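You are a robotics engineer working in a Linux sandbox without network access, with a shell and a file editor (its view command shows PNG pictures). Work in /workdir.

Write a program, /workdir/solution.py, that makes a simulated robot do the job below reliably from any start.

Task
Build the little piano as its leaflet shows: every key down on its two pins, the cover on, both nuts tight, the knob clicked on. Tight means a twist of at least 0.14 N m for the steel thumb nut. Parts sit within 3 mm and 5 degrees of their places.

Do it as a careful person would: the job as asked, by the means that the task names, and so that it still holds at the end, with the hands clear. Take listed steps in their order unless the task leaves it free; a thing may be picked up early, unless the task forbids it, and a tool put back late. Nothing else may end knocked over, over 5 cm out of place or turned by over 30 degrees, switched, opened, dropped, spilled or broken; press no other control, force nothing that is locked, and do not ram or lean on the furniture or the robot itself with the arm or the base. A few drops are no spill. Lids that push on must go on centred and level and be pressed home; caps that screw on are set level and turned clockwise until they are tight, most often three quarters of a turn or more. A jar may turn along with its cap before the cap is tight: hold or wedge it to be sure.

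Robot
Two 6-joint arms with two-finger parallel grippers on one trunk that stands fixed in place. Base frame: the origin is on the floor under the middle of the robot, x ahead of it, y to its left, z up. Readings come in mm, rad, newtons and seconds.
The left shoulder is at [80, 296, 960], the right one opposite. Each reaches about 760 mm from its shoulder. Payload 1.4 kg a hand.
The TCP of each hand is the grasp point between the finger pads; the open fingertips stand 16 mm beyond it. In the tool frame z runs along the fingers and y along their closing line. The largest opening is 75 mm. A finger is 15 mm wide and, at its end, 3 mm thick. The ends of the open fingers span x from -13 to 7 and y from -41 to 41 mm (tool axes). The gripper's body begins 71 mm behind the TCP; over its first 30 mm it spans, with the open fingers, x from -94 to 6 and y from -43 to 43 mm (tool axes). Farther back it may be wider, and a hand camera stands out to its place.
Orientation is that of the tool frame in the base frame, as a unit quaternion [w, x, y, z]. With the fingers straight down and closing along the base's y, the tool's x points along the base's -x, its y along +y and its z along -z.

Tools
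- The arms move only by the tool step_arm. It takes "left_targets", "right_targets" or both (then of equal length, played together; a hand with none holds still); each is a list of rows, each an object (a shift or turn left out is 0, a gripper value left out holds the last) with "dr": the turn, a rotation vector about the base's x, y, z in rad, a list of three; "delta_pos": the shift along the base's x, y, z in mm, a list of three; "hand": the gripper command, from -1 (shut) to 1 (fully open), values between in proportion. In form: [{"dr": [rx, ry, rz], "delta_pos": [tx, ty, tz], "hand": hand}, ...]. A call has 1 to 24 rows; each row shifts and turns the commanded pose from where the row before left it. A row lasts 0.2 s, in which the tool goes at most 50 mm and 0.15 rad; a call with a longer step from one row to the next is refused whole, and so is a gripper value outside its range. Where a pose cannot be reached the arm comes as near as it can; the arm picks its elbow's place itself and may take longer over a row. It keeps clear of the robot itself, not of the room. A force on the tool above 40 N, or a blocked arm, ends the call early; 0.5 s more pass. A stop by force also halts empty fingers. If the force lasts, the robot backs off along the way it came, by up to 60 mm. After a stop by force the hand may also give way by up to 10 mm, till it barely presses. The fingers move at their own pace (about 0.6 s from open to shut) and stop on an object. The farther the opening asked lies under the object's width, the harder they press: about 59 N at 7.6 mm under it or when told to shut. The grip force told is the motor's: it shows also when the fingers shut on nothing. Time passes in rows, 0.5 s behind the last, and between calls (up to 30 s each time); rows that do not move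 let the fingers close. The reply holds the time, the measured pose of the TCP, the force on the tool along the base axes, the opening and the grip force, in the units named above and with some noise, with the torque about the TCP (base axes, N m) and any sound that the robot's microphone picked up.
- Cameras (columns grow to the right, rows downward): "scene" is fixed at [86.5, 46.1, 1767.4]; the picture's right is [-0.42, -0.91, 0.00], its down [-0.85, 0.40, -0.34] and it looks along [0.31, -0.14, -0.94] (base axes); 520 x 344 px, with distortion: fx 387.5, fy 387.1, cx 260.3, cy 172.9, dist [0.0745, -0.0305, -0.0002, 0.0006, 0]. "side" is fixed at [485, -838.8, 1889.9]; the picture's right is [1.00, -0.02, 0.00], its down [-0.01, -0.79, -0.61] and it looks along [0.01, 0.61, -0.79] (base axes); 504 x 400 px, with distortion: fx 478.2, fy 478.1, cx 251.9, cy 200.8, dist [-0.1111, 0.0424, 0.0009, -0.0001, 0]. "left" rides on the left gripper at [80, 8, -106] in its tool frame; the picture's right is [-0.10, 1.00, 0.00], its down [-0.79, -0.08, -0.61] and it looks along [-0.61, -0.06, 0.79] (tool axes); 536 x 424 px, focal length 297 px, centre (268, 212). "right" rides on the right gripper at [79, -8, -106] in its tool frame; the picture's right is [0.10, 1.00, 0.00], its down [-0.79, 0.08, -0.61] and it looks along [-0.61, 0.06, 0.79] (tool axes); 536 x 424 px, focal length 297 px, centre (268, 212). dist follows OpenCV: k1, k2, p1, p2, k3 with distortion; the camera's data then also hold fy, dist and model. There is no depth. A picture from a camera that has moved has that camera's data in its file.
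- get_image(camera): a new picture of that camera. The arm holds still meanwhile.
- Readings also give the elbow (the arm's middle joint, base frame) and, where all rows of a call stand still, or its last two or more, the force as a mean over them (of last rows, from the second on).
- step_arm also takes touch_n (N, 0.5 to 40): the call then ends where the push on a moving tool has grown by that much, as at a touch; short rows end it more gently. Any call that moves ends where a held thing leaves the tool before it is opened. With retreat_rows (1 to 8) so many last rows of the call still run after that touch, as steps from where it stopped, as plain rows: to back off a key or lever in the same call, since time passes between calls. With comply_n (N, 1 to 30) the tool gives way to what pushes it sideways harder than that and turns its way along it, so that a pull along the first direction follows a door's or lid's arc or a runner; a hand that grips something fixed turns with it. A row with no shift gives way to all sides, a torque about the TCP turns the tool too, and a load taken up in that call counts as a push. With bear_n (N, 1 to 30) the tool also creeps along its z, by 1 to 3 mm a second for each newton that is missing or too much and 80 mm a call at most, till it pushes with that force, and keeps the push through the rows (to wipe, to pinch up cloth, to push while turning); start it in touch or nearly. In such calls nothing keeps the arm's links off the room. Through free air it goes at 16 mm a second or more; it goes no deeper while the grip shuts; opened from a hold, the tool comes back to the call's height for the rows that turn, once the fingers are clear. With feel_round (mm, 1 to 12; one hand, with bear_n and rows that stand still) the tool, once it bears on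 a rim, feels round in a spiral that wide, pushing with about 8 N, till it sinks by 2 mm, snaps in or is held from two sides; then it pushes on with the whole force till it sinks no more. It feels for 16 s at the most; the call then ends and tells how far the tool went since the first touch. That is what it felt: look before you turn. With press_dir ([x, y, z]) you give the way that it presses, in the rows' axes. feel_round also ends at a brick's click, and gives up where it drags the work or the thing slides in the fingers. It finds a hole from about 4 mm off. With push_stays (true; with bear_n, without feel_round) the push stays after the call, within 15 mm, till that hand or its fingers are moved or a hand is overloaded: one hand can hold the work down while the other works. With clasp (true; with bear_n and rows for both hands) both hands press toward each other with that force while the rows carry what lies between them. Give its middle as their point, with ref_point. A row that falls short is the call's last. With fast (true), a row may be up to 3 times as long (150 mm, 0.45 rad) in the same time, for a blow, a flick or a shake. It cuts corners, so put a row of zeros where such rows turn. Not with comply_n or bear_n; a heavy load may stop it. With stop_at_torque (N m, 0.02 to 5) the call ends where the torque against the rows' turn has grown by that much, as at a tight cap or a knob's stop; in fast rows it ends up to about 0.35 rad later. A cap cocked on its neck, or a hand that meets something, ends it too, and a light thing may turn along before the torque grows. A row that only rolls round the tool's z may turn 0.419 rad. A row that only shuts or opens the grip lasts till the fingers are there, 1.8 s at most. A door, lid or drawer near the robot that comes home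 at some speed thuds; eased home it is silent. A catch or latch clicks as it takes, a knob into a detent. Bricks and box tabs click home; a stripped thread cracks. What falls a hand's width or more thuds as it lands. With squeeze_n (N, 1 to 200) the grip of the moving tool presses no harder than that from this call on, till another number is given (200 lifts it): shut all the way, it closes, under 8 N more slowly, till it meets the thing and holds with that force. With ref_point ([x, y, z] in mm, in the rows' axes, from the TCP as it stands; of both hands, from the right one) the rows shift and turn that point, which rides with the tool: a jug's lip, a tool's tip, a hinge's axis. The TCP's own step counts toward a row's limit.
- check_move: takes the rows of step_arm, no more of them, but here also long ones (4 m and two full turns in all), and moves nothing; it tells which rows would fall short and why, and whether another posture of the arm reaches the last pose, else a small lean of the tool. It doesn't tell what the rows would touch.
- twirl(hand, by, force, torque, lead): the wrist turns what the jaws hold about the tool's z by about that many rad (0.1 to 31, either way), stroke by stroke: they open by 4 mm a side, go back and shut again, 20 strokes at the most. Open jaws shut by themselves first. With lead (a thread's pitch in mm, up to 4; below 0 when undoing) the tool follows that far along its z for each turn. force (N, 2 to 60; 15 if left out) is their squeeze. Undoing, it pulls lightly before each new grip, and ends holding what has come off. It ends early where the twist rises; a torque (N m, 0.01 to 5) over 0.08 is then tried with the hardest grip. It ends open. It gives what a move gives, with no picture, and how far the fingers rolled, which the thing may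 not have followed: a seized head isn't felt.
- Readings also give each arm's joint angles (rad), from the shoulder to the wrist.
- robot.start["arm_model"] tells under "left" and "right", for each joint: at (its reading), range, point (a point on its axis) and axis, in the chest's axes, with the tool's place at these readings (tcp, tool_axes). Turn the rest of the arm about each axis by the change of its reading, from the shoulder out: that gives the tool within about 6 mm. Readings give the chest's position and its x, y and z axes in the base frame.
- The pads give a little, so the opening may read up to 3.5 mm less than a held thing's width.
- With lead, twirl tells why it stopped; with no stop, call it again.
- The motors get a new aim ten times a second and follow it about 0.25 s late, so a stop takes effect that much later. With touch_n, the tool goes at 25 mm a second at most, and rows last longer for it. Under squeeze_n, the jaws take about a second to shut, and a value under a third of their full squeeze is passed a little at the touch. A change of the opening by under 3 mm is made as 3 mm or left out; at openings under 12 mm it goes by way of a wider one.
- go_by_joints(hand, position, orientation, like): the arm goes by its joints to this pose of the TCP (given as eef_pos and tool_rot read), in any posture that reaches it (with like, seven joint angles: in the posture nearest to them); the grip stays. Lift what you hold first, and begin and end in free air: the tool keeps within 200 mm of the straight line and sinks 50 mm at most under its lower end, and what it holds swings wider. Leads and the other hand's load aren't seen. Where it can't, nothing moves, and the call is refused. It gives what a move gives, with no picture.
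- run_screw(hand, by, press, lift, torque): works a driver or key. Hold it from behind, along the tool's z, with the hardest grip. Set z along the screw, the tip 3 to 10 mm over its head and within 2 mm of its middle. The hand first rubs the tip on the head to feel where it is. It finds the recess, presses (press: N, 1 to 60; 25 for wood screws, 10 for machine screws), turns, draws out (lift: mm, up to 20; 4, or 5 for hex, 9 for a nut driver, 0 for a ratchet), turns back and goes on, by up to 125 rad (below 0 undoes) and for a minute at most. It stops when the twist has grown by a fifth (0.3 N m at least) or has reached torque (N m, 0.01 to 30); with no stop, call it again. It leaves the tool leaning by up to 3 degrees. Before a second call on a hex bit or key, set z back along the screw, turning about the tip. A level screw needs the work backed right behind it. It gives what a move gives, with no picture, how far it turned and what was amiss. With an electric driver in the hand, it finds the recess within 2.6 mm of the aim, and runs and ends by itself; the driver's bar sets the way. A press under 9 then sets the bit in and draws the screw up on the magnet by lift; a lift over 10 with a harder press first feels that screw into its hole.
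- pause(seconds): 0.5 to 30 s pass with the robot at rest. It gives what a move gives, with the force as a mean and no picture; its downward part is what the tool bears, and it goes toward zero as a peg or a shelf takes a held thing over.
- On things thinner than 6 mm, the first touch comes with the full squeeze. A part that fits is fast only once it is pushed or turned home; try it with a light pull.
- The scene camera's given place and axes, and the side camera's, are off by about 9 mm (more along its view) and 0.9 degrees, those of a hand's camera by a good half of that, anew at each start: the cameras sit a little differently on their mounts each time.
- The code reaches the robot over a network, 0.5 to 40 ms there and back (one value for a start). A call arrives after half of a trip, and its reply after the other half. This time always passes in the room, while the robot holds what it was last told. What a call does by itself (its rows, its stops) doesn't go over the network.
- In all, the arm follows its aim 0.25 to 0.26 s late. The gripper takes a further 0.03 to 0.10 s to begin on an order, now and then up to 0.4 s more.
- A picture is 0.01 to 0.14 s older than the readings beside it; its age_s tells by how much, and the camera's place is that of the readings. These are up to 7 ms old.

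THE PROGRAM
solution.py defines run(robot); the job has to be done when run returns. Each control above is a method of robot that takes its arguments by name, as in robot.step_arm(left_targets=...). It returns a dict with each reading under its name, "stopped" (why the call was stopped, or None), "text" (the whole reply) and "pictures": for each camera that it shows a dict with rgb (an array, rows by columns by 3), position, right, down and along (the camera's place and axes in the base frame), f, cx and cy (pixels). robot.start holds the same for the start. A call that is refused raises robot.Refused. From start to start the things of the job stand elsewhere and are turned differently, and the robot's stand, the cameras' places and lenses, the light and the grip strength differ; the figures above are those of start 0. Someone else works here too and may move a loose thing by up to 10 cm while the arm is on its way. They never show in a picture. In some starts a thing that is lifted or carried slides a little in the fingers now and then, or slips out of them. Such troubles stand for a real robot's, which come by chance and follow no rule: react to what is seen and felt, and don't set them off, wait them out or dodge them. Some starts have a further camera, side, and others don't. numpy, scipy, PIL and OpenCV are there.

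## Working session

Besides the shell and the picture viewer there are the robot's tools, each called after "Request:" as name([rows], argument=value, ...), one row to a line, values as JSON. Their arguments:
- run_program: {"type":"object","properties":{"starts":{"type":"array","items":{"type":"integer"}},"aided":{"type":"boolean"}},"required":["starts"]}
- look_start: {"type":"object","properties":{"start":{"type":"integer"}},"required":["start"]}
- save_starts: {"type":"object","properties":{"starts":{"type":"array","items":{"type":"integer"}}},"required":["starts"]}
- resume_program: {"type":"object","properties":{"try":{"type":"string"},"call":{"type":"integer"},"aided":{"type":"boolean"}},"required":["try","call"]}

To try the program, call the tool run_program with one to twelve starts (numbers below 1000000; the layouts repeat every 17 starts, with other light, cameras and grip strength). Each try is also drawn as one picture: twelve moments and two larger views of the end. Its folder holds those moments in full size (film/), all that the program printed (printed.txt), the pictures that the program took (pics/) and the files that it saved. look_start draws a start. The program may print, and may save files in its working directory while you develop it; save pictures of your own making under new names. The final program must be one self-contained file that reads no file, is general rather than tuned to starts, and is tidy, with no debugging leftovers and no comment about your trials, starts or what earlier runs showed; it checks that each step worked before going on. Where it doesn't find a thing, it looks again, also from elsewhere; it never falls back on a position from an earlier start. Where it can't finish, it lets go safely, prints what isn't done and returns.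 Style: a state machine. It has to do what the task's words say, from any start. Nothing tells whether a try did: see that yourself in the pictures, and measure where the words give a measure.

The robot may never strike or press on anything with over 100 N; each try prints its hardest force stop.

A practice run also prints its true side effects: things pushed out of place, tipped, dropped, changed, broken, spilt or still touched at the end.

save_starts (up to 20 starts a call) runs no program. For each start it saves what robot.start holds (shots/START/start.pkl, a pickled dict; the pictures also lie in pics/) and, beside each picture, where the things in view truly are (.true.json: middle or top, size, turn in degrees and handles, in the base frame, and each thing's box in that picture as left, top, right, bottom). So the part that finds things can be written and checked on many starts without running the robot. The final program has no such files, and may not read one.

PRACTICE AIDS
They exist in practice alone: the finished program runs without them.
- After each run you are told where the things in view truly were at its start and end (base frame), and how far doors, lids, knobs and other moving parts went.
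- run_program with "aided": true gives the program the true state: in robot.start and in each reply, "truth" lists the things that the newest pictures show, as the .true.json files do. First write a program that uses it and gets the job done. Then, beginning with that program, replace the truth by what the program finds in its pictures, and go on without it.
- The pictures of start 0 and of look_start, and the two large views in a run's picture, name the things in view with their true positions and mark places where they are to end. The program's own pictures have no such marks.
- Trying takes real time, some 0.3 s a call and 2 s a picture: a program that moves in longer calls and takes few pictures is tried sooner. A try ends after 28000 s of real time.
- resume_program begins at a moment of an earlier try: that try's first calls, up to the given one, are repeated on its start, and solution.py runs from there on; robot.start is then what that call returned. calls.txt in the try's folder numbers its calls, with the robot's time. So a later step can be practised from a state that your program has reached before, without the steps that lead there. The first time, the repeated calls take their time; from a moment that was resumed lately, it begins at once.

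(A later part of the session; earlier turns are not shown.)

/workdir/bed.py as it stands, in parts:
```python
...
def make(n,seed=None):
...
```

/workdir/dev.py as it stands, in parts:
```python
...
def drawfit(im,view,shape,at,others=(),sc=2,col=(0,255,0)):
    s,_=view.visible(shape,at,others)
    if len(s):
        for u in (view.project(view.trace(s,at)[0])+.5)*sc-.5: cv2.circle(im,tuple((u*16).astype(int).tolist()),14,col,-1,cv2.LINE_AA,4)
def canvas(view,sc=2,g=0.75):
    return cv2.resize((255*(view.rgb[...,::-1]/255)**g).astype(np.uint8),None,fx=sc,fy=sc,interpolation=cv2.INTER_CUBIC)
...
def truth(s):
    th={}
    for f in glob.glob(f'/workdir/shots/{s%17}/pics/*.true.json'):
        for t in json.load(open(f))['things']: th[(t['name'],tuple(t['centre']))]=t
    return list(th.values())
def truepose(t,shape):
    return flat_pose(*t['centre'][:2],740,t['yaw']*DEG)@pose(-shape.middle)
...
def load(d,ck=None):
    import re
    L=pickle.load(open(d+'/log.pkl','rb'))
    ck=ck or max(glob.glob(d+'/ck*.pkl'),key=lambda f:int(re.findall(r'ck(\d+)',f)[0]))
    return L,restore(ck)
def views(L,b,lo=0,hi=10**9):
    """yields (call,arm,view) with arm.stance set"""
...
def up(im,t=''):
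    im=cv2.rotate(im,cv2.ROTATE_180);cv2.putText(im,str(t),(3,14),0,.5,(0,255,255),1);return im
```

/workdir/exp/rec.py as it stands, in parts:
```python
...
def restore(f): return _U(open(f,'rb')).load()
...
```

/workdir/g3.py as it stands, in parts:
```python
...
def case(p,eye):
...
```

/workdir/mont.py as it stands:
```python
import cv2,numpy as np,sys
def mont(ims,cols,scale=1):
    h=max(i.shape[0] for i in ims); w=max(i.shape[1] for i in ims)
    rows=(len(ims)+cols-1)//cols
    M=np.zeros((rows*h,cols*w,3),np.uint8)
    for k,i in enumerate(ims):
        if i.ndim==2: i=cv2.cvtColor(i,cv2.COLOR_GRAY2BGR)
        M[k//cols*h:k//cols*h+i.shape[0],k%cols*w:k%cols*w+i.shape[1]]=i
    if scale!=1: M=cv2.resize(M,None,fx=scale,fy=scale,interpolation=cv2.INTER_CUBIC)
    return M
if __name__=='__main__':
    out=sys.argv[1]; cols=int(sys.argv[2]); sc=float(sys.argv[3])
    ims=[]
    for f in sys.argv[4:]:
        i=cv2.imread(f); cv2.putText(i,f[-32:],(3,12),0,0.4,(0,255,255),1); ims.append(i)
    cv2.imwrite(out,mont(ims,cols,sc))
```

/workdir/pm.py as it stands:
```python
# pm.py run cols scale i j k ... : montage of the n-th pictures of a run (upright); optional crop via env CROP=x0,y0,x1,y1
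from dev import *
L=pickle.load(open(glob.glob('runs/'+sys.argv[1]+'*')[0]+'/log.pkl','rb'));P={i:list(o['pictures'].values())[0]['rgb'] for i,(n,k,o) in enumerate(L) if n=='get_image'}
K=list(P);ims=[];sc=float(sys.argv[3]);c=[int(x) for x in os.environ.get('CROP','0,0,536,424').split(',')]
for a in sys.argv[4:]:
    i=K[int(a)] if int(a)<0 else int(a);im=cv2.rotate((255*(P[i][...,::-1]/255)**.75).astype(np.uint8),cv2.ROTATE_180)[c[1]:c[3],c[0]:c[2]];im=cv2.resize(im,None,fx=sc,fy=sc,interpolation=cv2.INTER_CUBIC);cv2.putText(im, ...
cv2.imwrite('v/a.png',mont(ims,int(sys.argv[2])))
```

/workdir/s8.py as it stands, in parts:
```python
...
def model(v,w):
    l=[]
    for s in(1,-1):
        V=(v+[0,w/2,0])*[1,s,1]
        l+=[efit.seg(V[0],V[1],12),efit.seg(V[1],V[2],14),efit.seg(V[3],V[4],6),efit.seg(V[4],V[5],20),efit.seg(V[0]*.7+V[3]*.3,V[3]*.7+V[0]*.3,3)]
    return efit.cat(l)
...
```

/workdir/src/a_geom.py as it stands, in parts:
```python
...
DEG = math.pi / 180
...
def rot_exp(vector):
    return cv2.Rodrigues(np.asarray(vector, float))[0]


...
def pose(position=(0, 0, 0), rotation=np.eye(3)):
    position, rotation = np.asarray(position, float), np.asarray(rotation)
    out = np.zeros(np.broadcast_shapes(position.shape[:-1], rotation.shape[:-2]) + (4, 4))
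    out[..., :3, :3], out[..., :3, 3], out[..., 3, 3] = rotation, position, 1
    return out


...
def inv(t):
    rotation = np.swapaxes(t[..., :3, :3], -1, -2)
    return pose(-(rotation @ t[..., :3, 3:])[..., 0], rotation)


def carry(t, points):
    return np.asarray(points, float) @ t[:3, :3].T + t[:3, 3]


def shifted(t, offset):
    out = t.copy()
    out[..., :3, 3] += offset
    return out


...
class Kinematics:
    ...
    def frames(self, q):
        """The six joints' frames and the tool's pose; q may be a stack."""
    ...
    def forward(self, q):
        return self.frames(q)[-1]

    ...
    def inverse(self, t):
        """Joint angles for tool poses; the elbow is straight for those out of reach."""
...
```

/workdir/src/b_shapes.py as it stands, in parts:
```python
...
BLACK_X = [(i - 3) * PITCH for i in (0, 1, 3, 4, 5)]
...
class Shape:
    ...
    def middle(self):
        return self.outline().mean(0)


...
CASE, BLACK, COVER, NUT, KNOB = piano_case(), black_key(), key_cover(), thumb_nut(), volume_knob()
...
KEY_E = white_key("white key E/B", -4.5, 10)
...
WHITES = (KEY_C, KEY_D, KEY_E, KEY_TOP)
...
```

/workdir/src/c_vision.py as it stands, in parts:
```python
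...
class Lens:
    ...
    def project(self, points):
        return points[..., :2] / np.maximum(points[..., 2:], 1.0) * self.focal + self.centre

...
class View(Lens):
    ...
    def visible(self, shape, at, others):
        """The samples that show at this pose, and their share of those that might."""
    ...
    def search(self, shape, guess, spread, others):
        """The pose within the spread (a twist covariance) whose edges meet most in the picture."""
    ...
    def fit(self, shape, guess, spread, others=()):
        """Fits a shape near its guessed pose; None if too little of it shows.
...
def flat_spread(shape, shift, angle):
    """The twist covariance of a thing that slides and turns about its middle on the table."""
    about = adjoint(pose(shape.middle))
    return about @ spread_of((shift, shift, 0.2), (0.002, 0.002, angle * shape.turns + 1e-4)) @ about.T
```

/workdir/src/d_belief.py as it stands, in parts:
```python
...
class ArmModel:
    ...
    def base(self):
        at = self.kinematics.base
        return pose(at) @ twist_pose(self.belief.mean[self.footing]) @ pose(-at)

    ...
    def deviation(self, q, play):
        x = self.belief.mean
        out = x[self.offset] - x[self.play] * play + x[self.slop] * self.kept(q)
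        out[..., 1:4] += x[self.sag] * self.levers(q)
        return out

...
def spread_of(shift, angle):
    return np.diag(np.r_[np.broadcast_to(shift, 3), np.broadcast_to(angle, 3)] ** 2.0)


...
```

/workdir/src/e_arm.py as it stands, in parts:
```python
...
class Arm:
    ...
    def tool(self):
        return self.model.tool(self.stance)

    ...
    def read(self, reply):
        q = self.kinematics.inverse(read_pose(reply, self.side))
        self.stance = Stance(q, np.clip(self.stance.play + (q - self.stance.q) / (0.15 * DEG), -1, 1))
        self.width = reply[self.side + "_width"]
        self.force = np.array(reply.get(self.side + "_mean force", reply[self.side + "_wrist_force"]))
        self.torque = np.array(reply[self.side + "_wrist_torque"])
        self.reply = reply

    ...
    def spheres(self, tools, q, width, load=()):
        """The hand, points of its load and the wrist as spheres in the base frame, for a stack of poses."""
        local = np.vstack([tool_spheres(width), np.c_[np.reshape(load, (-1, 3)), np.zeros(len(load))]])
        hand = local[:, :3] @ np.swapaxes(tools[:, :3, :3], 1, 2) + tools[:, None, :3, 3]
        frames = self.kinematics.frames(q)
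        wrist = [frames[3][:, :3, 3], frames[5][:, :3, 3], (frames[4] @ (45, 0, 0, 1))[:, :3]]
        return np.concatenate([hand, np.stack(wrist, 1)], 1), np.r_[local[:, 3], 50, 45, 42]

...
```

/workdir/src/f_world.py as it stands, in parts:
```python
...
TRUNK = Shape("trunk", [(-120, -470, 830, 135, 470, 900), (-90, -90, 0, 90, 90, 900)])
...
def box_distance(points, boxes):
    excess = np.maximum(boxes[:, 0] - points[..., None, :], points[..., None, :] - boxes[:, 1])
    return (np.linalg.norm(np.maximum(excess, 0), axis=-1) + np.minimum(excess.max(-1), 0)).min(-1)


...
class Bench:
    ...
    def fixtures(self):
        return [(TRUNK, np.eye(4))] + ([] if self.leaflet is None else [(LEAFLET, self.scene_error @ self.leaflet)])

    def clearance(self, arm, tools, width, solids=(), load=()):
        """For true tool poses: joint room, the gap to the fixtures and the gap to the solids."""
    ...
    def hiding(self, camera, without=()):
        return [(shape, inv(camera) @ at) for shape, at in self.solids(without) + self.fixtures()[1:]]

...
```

```bash
cd /workdir && python - <<'EOF'
from dev import *
import re
L=pickle.load(open('runs/015_start16/log.pkl','rb'));m=restore(glob.glob('runs/015_start16/ck421_*')[0]);b=m.bench;a=b.arms[1];K=a.kinematics;T=K.forward(a.aim)
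for i in range(422,447):
    if L[i][0]!='step_arm': continue
    for r in L[i][1].get('right_targets',[]): T=pose(T[:3,3]+r['delta_pos'],rot_exp(r.get('dr',[0,0,0]))@T[:3,:3])
    a.read(L[i][2])
    if i>436: print(i,(K.inverse(T)/DEG).round(1),(a.stance.q/DEG).round(1),a.torque,b.clearance(a,a.tool[None],8)[1])
print(b.fixtures()[1][1][:3,3])
out=pickle.load(open('runs/016_start16/probe.pkl','rb'));D=[]
for side,P,t in out:
    a=b.arms[side=='right'];g=re.search(r'\(row (\d+): ([^;]*); short by ([\d.]+) mm',t)
    if not g or 'body' not in g[2] or int(g[1])<2: continue
    T=shifted(P[int(g[1])-1],(float(g[3]),0,0));c=(T@a.model.given_mount)[:3,3]
    D.append([side=='left',*c,*T[:3,3],float(g[3])])
D=np.array(D);print(len(D));D[:,2]=np.abs(D[:,2]);print(D[np.argsort(D[:,3])][::3,1:].round().astype(int).tolist())
EOF
python pm.py 015_start16 3 .9 439 442 444
```

```text
437 [-25.5  28.2  39.4 -60.4  -6.9  28.2] [-25.5  29.   39.1 -60.5  -7.   27.9] [ 0.04 -0.02  0.  ] [30.51]
438 [-25.5  24.2  38.1 -54.7  -7.1  27.9] [-25.4  25.6  38.3 -55.7  -7.1  27.8] [-0.04 -0.04  0.03] [30.01]
440 [-12.2  66.8 -50.2  -7.4  -4.4  16.7] [-12.3  67.4 -48.6 -16.5  -5.   16.6] [-0.15 -0.55  0.02] [40.]
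441 [-12.3  66.9 -49.5  -8.2  -4.4  16.7] [-12.3  67.3 -49.3 -16.7  -4.6  16.5] [-0.18 -0.57  0.01] [40.]
443 [-12.1  72.2 -56.8  -4.2  -4.3  16.7] [-12.2  69.9 -55.2 -20.2  -4.9  16.4] [-0.24 -1.17 -0.04] [34.98]
445 [-12.1  65.7 -42.5  -9.3  -4.1  16.7] [-12.2  68.5 -44.6 -16.2  -4.4  16.5] [-0.11 -0.5  -0.05] [40.]
[ 594.99 -433.89  740.  ]
142
[[191, 88, 798, 318, 89, 757, 8], [193, 34, 799, 316, -63, 757, 6], [181, 427, 821, 205, 552, 780, 5], [282, 375, 822, 208, -478, 780, 8], [192, 356, 823, 288, -290, 757, 8], [192, 192, 823, 284, -263, 757, 4], [185, 512, 844, 229, 421, 757, 9], [193, 78, 845, 304, -42, 780, 4], [189, 265, 845, 285, -293, 757, 5], [270, 247, 845, 242, -151, 757, 12], [175, 424, 845, 162, -523, 757, 12], [163, 110, 863, 218, 169, 757, 8], [256, 100, 863, 239, 21, 757, 9], [172, 276, 863, 217, 210, 757, 7], [111, 504, 864, 186, -477, 757, 6], [127, 335, 864, 206, -326, 757, 6], [78, 423, 864, 146, -464, 757, 6], [289, 309, 864, 255, -237, 757, 5], [108, 512, 866, 215, -465, 800, 5], [97, 26, 867, 197, -14, 780, 7], [218, 118, 867, 231, 18, 780, 11], [143, 303, 880, 190, 322, 757, 10], [163, 231, 881, 203, -260, 757, 13], [191, 242, 881, 212, -197, 757, 12], [177, 236, 882, 218, -356, 840, 8], [123, 296, 886, 199, 271, 780, 9], [176, 168, 886, 219, 100, 780, 9], [103, 386, 887, 158, -444, 780, 8], [210, 377, 887, 226, -299, 780, 6], [212, 332, 887, 227, -410, 780, 7], [99, 213, 888, 199, -206, 800, 9], [125, 523, 903, 169, 499, 780, 9], [121, 216, 903, 171, 211, 780, 11], [236, 236, 905, 212, 122, 840, 12], [201, 373, 905, 216, 258, 840, 6], [215, 24, 906, 227, -56, 800, 7], [207, 380, 906, 226, 301, 800, 6], [189, 270, 907, 225, -342, 800, 5], [267, 310, 927, 217, 222, 840, 7], [87, 82, 927, 186, 99, 840, 6], [123, 7, 928, 204, -66, 840, 4], [61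, 217, 946, 174, -246, 880, 4], [202, 299, 946, 213, 379, 840, 13], [153, 196, 947, 202, -133, 840, 12], [168, 109, 963, 204, 145, 840, 4], [141, 286, 967, 202, 206, 880, 12], [149, 315, 987, 138, -394, 880, 8], [194, 302, 1004, 176, -256, 880, 6]]
```

View /workdir/v/a.png

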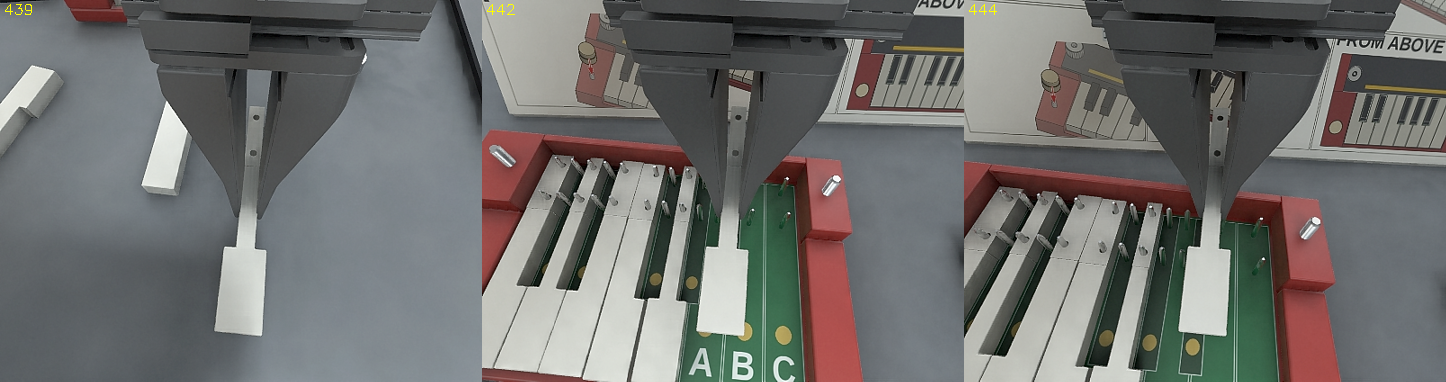

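```bash
cd /workdir && cat > t6.py <<'EOF'
from dev import *
import re
from scipy.optimize import least_squares
L=pickle.load(open('runs/015_start16/log.pkl','rb'));m=restore(glob.glob('runs/015_start16/ck421_*')[0]);b=m.bench;a=b.arms[1];K=a.kinematics
print(K.links)
for i in (440,441,443,445,447,448):
    if L[i][0]!='step_arm': continue
    a.read(L[i][2]);F=a.model.base()@np.array(K.frames(a.stance.q+a.model.deviation(*a.stance)))
    print(i,(a.stance.q/DEG).round(1),*[f[[0,2],3].round() for f in F[3:]],carry(F[6],(-94,0,-75))[[0,2]].round(),carry(F[6],(-94,0,-110))[[0,2]].round(),a.force)
out=pickle.load(open('runs/016_start16/probe.pkl','rb'));D=[];OK=[]
for side,P,t in out:
    a=b.arms[side=='right'];g=re.search(r'\(row (\d+): ([^;]*); short by ([\d.]+) mm',t)
    if not g or 'body' not in g[2] or int(g[1])<2: continue
    D.append((a,shifted(P[int(g[1])-1],(float(g[3]),0,0))))
pickle.dump([(a.side,T) for a,T in D],open('v/lim.pkl','wb'))
G=[]
for a,T in D:
    q=a.kinematics.inverse(T);c,r=a.spheres(T[None],q[None],75);d=box_distance(c[0],TRUNK.boxes)-r;k=d.argmin();G.append((d[k],k-len(r),*c[0,k],q[2]/DEG,q[3]/DEG))
G=np.array(G);print(G[np.argsort(G[:,0])][::4].round().astype(int).tolist())
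EOF
python t6.py
```

```text
[[  20.05   -0.      0.  ]
 [  -0.03    0.    264.04]
 [ 245.     -0.     59.97]
 [   0.04    0.    -74.02]
 [   0.      0.      0.  ]
 [ -44.04    0.   -166.32]]
440 [-12.3  67.4 -48.6 -16.5  -5.   16.6] [ 576. 1031.] [565. 958.] [565. 958.] [495. 801.] [600. 860.] [605. 894.] [-9.6  2.3 -2.4]
441 [-12.3  67.3 -49.3 -16.7  -4.6  16.5] [ 576. 1035.] [567. 962.] [567. 962.] [499. 804.] [603. 864.] [608. 899.] [-5.77  1.08 -1.58]
443 [-12.2  69.9 -55.2 -20.2  -4.9  16.4] [ 581. 1038.] [580. 964.] [580. 964.] [530. 800.] [627. 871.] [628. 906.] [-14.2    2.81   2.19]
445 [-12.2  68.5 -44.6 -16.2  -4.4  16.5] [ 575. 1004.] [558. 933.] [558. 933.] [474. 783.] [583. 832.] [592. 866.] [ 2.6 -0.6 -0.8]
447 [-12.2  67.  -44.8 -14.9  -4.8  16.6] [ 574. 1018.] [557. 946.] [557. 946.] [473. 796.] [583. 845.] [591. 879.] [ 4.84 -1.34  0.02]
448 [-12.1  64.6 -47.4 -15.9  -4.5  16.5] [ 572. 1049.] [562. 976.] [562. 976.] [494. 818.] [598. 878.] [603. 913.] [-6.89  1.25 -3.08]
[[-57, -5, 82, -416, 865, 56, -73], [-37, -5, 120, -132, 865, 43, -68], [-34, -5, 97, 390, 888, 63, -67], [-34, -5, 123, -103, 888, 35, -59], [-31, -5, 126, -327, 865, 64, -75], [-20, -5, 137, -57, 888, 49, -64], [-16, -5, 127, 342, 906, 66, -68], [-14, -5, 95, 87, 908, 45, -58], [-11, -5, 146, -109, 888, 30, -57], [-6, -5, 151, -346, 866, 69, -83], [1, -5, 69, -493, 883, 58, -57], [4, -5, 160, 39, 908, 7, -45], [7, -5, 127, -1, 929, 37, -45], [8, -40, 140, -290, 907, 64, -35], [10, -16, 145, -457, 864, 54, -64], [12, -5, 169, 105, 865, 60, -74], [15, -24, 150, 273, 888, 65, -50], [17, -5, 174, -156, 865, 36, -64], [18, -26, 153, -95, 895, 40, -48], [21, -9, 131, -507, 843, 52, -80], [24, -131, 148, 491, 828, 39, -39], [28, -16, 163, -405, 868, 60, -60], [30, -24, 165, -410, 835, 54,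 -66], [31, -24, 166, -65, 855, -7, -39], [32, -24, 167, 419, 833, 55, -65], [32, -130, 167, -184, 828, 43, -38], [32, -5, 189, 425, 823, 62, -104], [34, -18, 169, -95, 848, 53, -71], [35, -18, 170, -173, 825, 62, -76], [37, -24, 167, 37, 812, 23, -59], [38, -15, 189, -63, 842, 2, -43], [39, -5, 196, -186, 823, 64, -89], [40, -18, 171, 393, 812, 64, -75], [43, -16, 178, -56, 835, 5, -47], [43, -18, 178, -170, 841, 50, -64], [45, -15, 195, 135, 819, 52, -68]]
```

View /workdir/runs/015_start16/film.png

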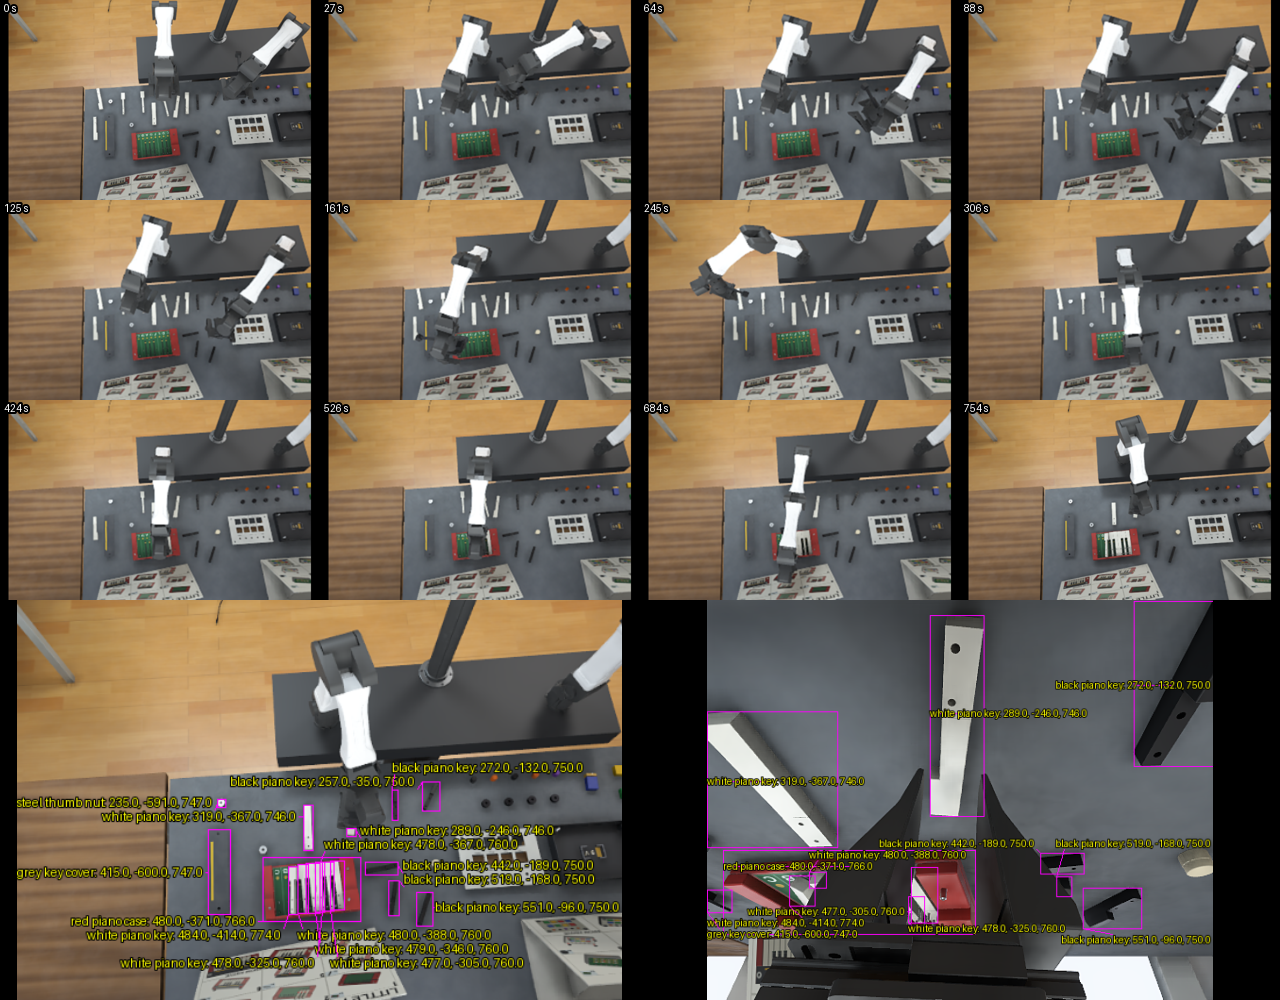

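```bash
cd /workdir && cat > t6.py <<'EOF'
from bed import *
from scipy.optimize import least_squares
b,_=make(16);S=[]
for side,T in pickle.load(open('v/lim.pkl','rb')):
    a=b.arms[side=='right'];q=a.kinematics.inverse(T);c,r=a.spheres(T[None],q[None],75);S.append((c[0],r))
def gaps(p,full=False):
    B=np.array([[(-120,-p[3],p[1]),(p[0],p[3],p[2])]]+[[(0,s*300-p[5],850),(60+p[4],s*300+p[5],1000)] for s in(1,-1)]);out=[]
    for c,r in S:
        r=r.copy();r[-5]=p[6];r[-15:-6]=p[7];d=box_distance(c,B)-r;out.append((d.min(),d.argmin()-len(r),*c[d.argmin()]))
    return np.array(out) if full else np.array(out)[:,0]
r=least_squares(gaps,[165,780,840,470,60,60,25,16],loss='soft_l1',f_scale=3);print(r.x);G=gaps(r.x,True);G=G[np.argsort(G[:,0])];print(np.percentile(G[:,0],[0,5,25,50,75,95,100]));print(G[:6].round(),G[-8:].round())
EOF
python t6.py
```

```text
[168.6  777.76 847.41 427.47  48.42  65.96  20.72  22.96]
[-12.84  -5.52  -2.79  -0.23   3.59   8.89  16.17]
[[ -13.   -5.   88.  226.  906.]
 [  -8.   -9.  164.  440.  855.]
 [  -8.   -7.  173. -442.  843.]
 [  -8.   -5.  121.  288.  888.]
 [  -7.   -5.  182. -425.  846.]
 [  -6.   -5.  123. -287.  988.]] [[   9.  -16.  178.  -56.  835.]
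 [  10.  -18.  178. -170.  841.]
 [  10.  -18.  176.   81.  855.]
 [  10.  -24.  156.  438.  835.]
 [  11.  -30.  180.  -13.  841.]
 [  12.   -5.  141. -251.  946.]
 [  15.  -24.  124. -270.  935.]
 [  16.  -16.  183.   20.  855.]]
```

```bash
cd /workdir
cat > t6.py <<'EOF'
from dev import *
d='runs/015_start5';L=pickle.load(open(d+'/log.pkl','rb'));m=restore(sorted(glob.glob(d+'/ck*'))[0]);b=m.bench
print([(t.shape.name[-5:],t.middle[:2].round().tolist(),t.sightings) for t in b.parts if t.shape in WHITES])
tc=[t for t in truth(5) if 'case' in t['name']][0];E=b.case.pose@inv(truepose(tc,CASE));P=E@truepose(dict(centre=[382,101],yaw=131),KEY_E);print(carry(P,KEY_E.middle));ims=[]
for i,a,v in views(L,b,50,156):
    C=a.camera
    if v.visible(KEY_E,inv(C)@P,())[1]>.7 and np.linalg.norm(P[:3,3]-C[:3,3])<380:
        fs=[v.fit(s,inv(C)@P,flat_spread(s,4,.03)+spread_of(1,.005),b.hiding(C)) for s in WHITES];print(i,[round(f.support,2) if f else None for f in fs],end=' ')
        if len(ims)<4: im=canvas(v,1);drawfit(im,v,KEY_E,inv(C)@P,(),1);ims.append(up(im,i)[24:,88:448])
d='runs/015_start1';L=pickle.load(open(d+'/log.pkl','rb'));m=restore(glob.glob(d+'/ck873*')[0]);b=m.bench
for i,a,v in views(L,b,650,872):
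    if i in (652,699,781,872):
        t=[t for t in b.parts if t.carrier and t.shape is BLACK and abs(t.seat[0,3]-BLACK_X[(652,699,781,872).index(i)])<1][0];g=inv(a.camera)@t.pose
        f=v.fit(BLACK,g,spread_of((0.6, 0.6, 4), (.03,.01,.01)),b.hiding(a.camera,[t]));print(i,f and (f.support,f.holes,f.seen))
        im=canvas(v,3);drawfit(im,v,BLACK,g,b.hiding(a.camera,[t]),3);u=(v.project(carry(g,BLACK.middle))*3);ims.append(up(cv2.getRectSubPix(im,(360,400),(float(u[0]),float(u[1]))),i))
cv2.imwrite('v/a.png',mont(ims,4))
EOF
python t6.py
```

```text
[('e key', [357.0, 29.0], 10), ('D/G/A', [303.0, 92.0], 5), ('y E/B', [505.0, -140.0], 10), ('D/G/A', [417.0, -10.0], 11), ('y C/F', [420.0, -68.0], 11), ('y C/F', [255.0, 112.0], 6), ('D/G/A', [627.0, -157.0], 8)]
[381.08  98.49 740.  ]
59 [np.float64(0.03), np.float64(0.02), np.float64(0.02), np.float64(0.03)] 62 [np.float64(0.1), np.float64(0.02), np.float64(0.02), np.float64(0.11)] 66 [np.float64(0.05), np.float64(0.03), np.float64(0.03), np.float64(0.07)] 101 [np.float64(0.04), np.float64(0.02), np.float64(0.03), np.float64(0.04)] 106 [np.float64(0.05), np.float64(0.02), np.float64(0.03), np.float64(0.05)] 652 (np.float64(0.44945971945779845), np.float64(0.33858410324090954), np.float64(0.7530864197530864))
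699 (np.float64(0.6623505958066508), np.float64(0.4255986248550106), np.float64(0.7407407407407407))
781 (np.float64(0.45204022658528276), np.float64(0.30273464337411826), np.float64(0.7647058823529411))
872 (np.float64(0.44937223470594745), np.float64(0.24198966275843933), np.float64(0.7647058823529411))
```

View /workdir/v/a.png

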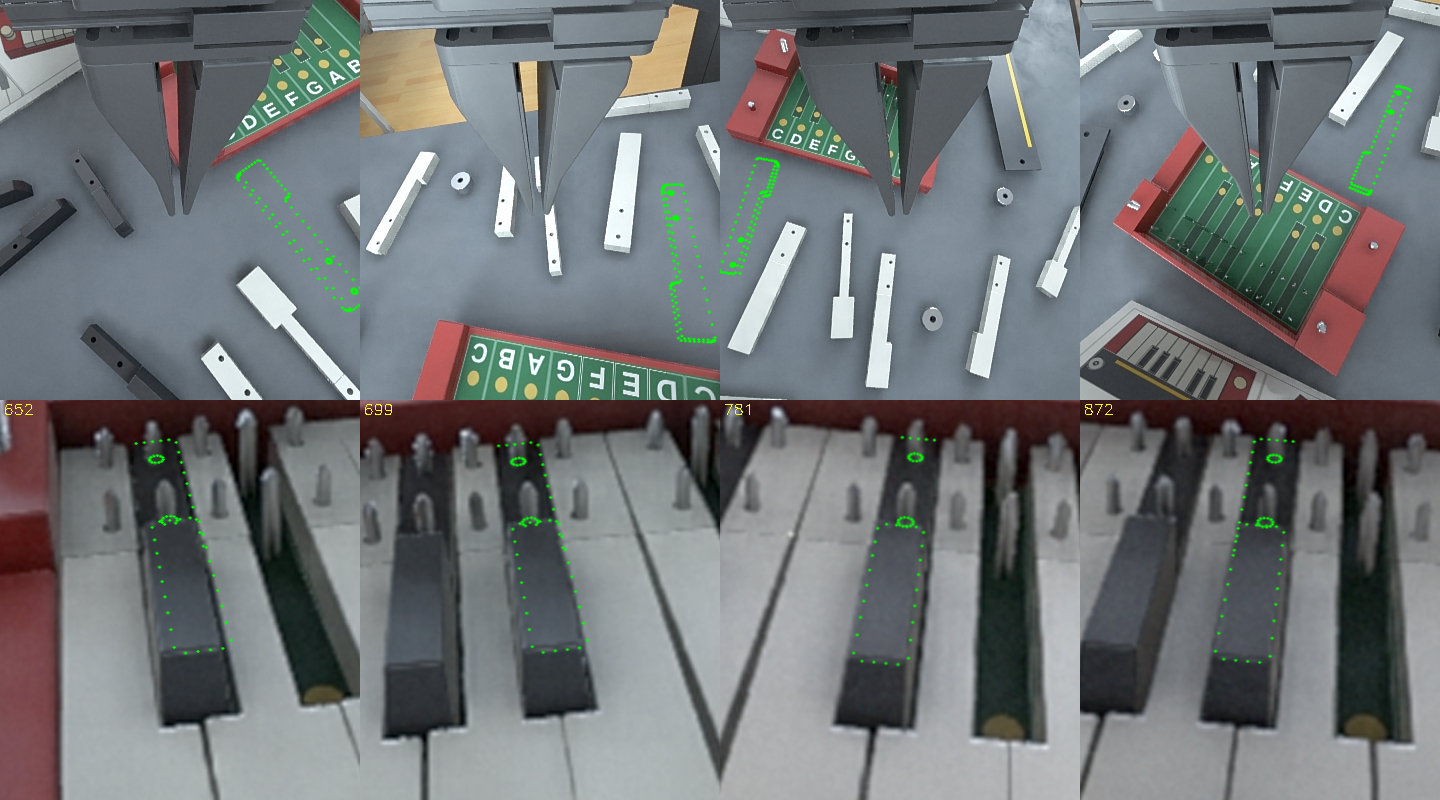

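```bash
cd /workdir && wc -l src/* && cat build.sh && ls . exp runs | head -150
```

```text
  172 src/a_geom.py
  224 src/b_shapes.py
  318 src/c_vision.py
  197 src/d_belief.py
  143 src/e_arm.py
  333 src/f_world.py
  266 src/g_plan.py
  151 src/h_skills.py
  152 src/i_machine.py
 1956 total
#!/bin/bash
# build.sh [exp/main.py]: dev build with recorder; no argument: the final program
cd /workdir
if [ -z "$1" ]; then cat src/*.py > solution.py; else cat src/*.py exp/rec.py "$@" > solution.py; fi
python -m pyflakes solution.py 2>/dev/null | grep -v redefinition; python -c "import ast;ast.parse(open('/workdir/solution.py').read())"
.:
P16.pkl
V16.pkl
a_geom.py
bed.py
build.sh
c1.py
c2.py
c3.py
c4.py
cal.pkl
casepar.pkl
det4.pkl
dev.py
efit.py
exp
fing.pkl
g1.py
g2.py
g3.py
g4.py
geo.py
kin.py
lay.py
lay2.py
mont.py
nt.sh
obs14.pkl
off.py
pics
plot.py
pm.py
rot.py
runs
s1.py
s2.py
s3.py
s4.py
s5.py
s6.py
s7.py
s8.py
s9.py
shots
solution.py
src
start0
t1.py
t2.py
t3.py
t4.py
t5.py
t6.py
t7.py
t8.py
t9.py
tr.py
v
views4.pkl
xlib.py

exp:
base0.py
cal.py
fing.py
go.py
h.py
probe.py
rec.py
steps.py
survey.py
x1.py
x2.py

runs:
002_start0
003_start16
004_start1
004_start11
004_start4
004_start8
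005_start1
006_start1
006_start4
007_start1
008_start1
009_start1
010_start1
011_start1
012_start1
013_start1
014_start0
014_start1
014_start16
014_start5
015_start0
015_start1
015_start16
015_start5
016_start16
```

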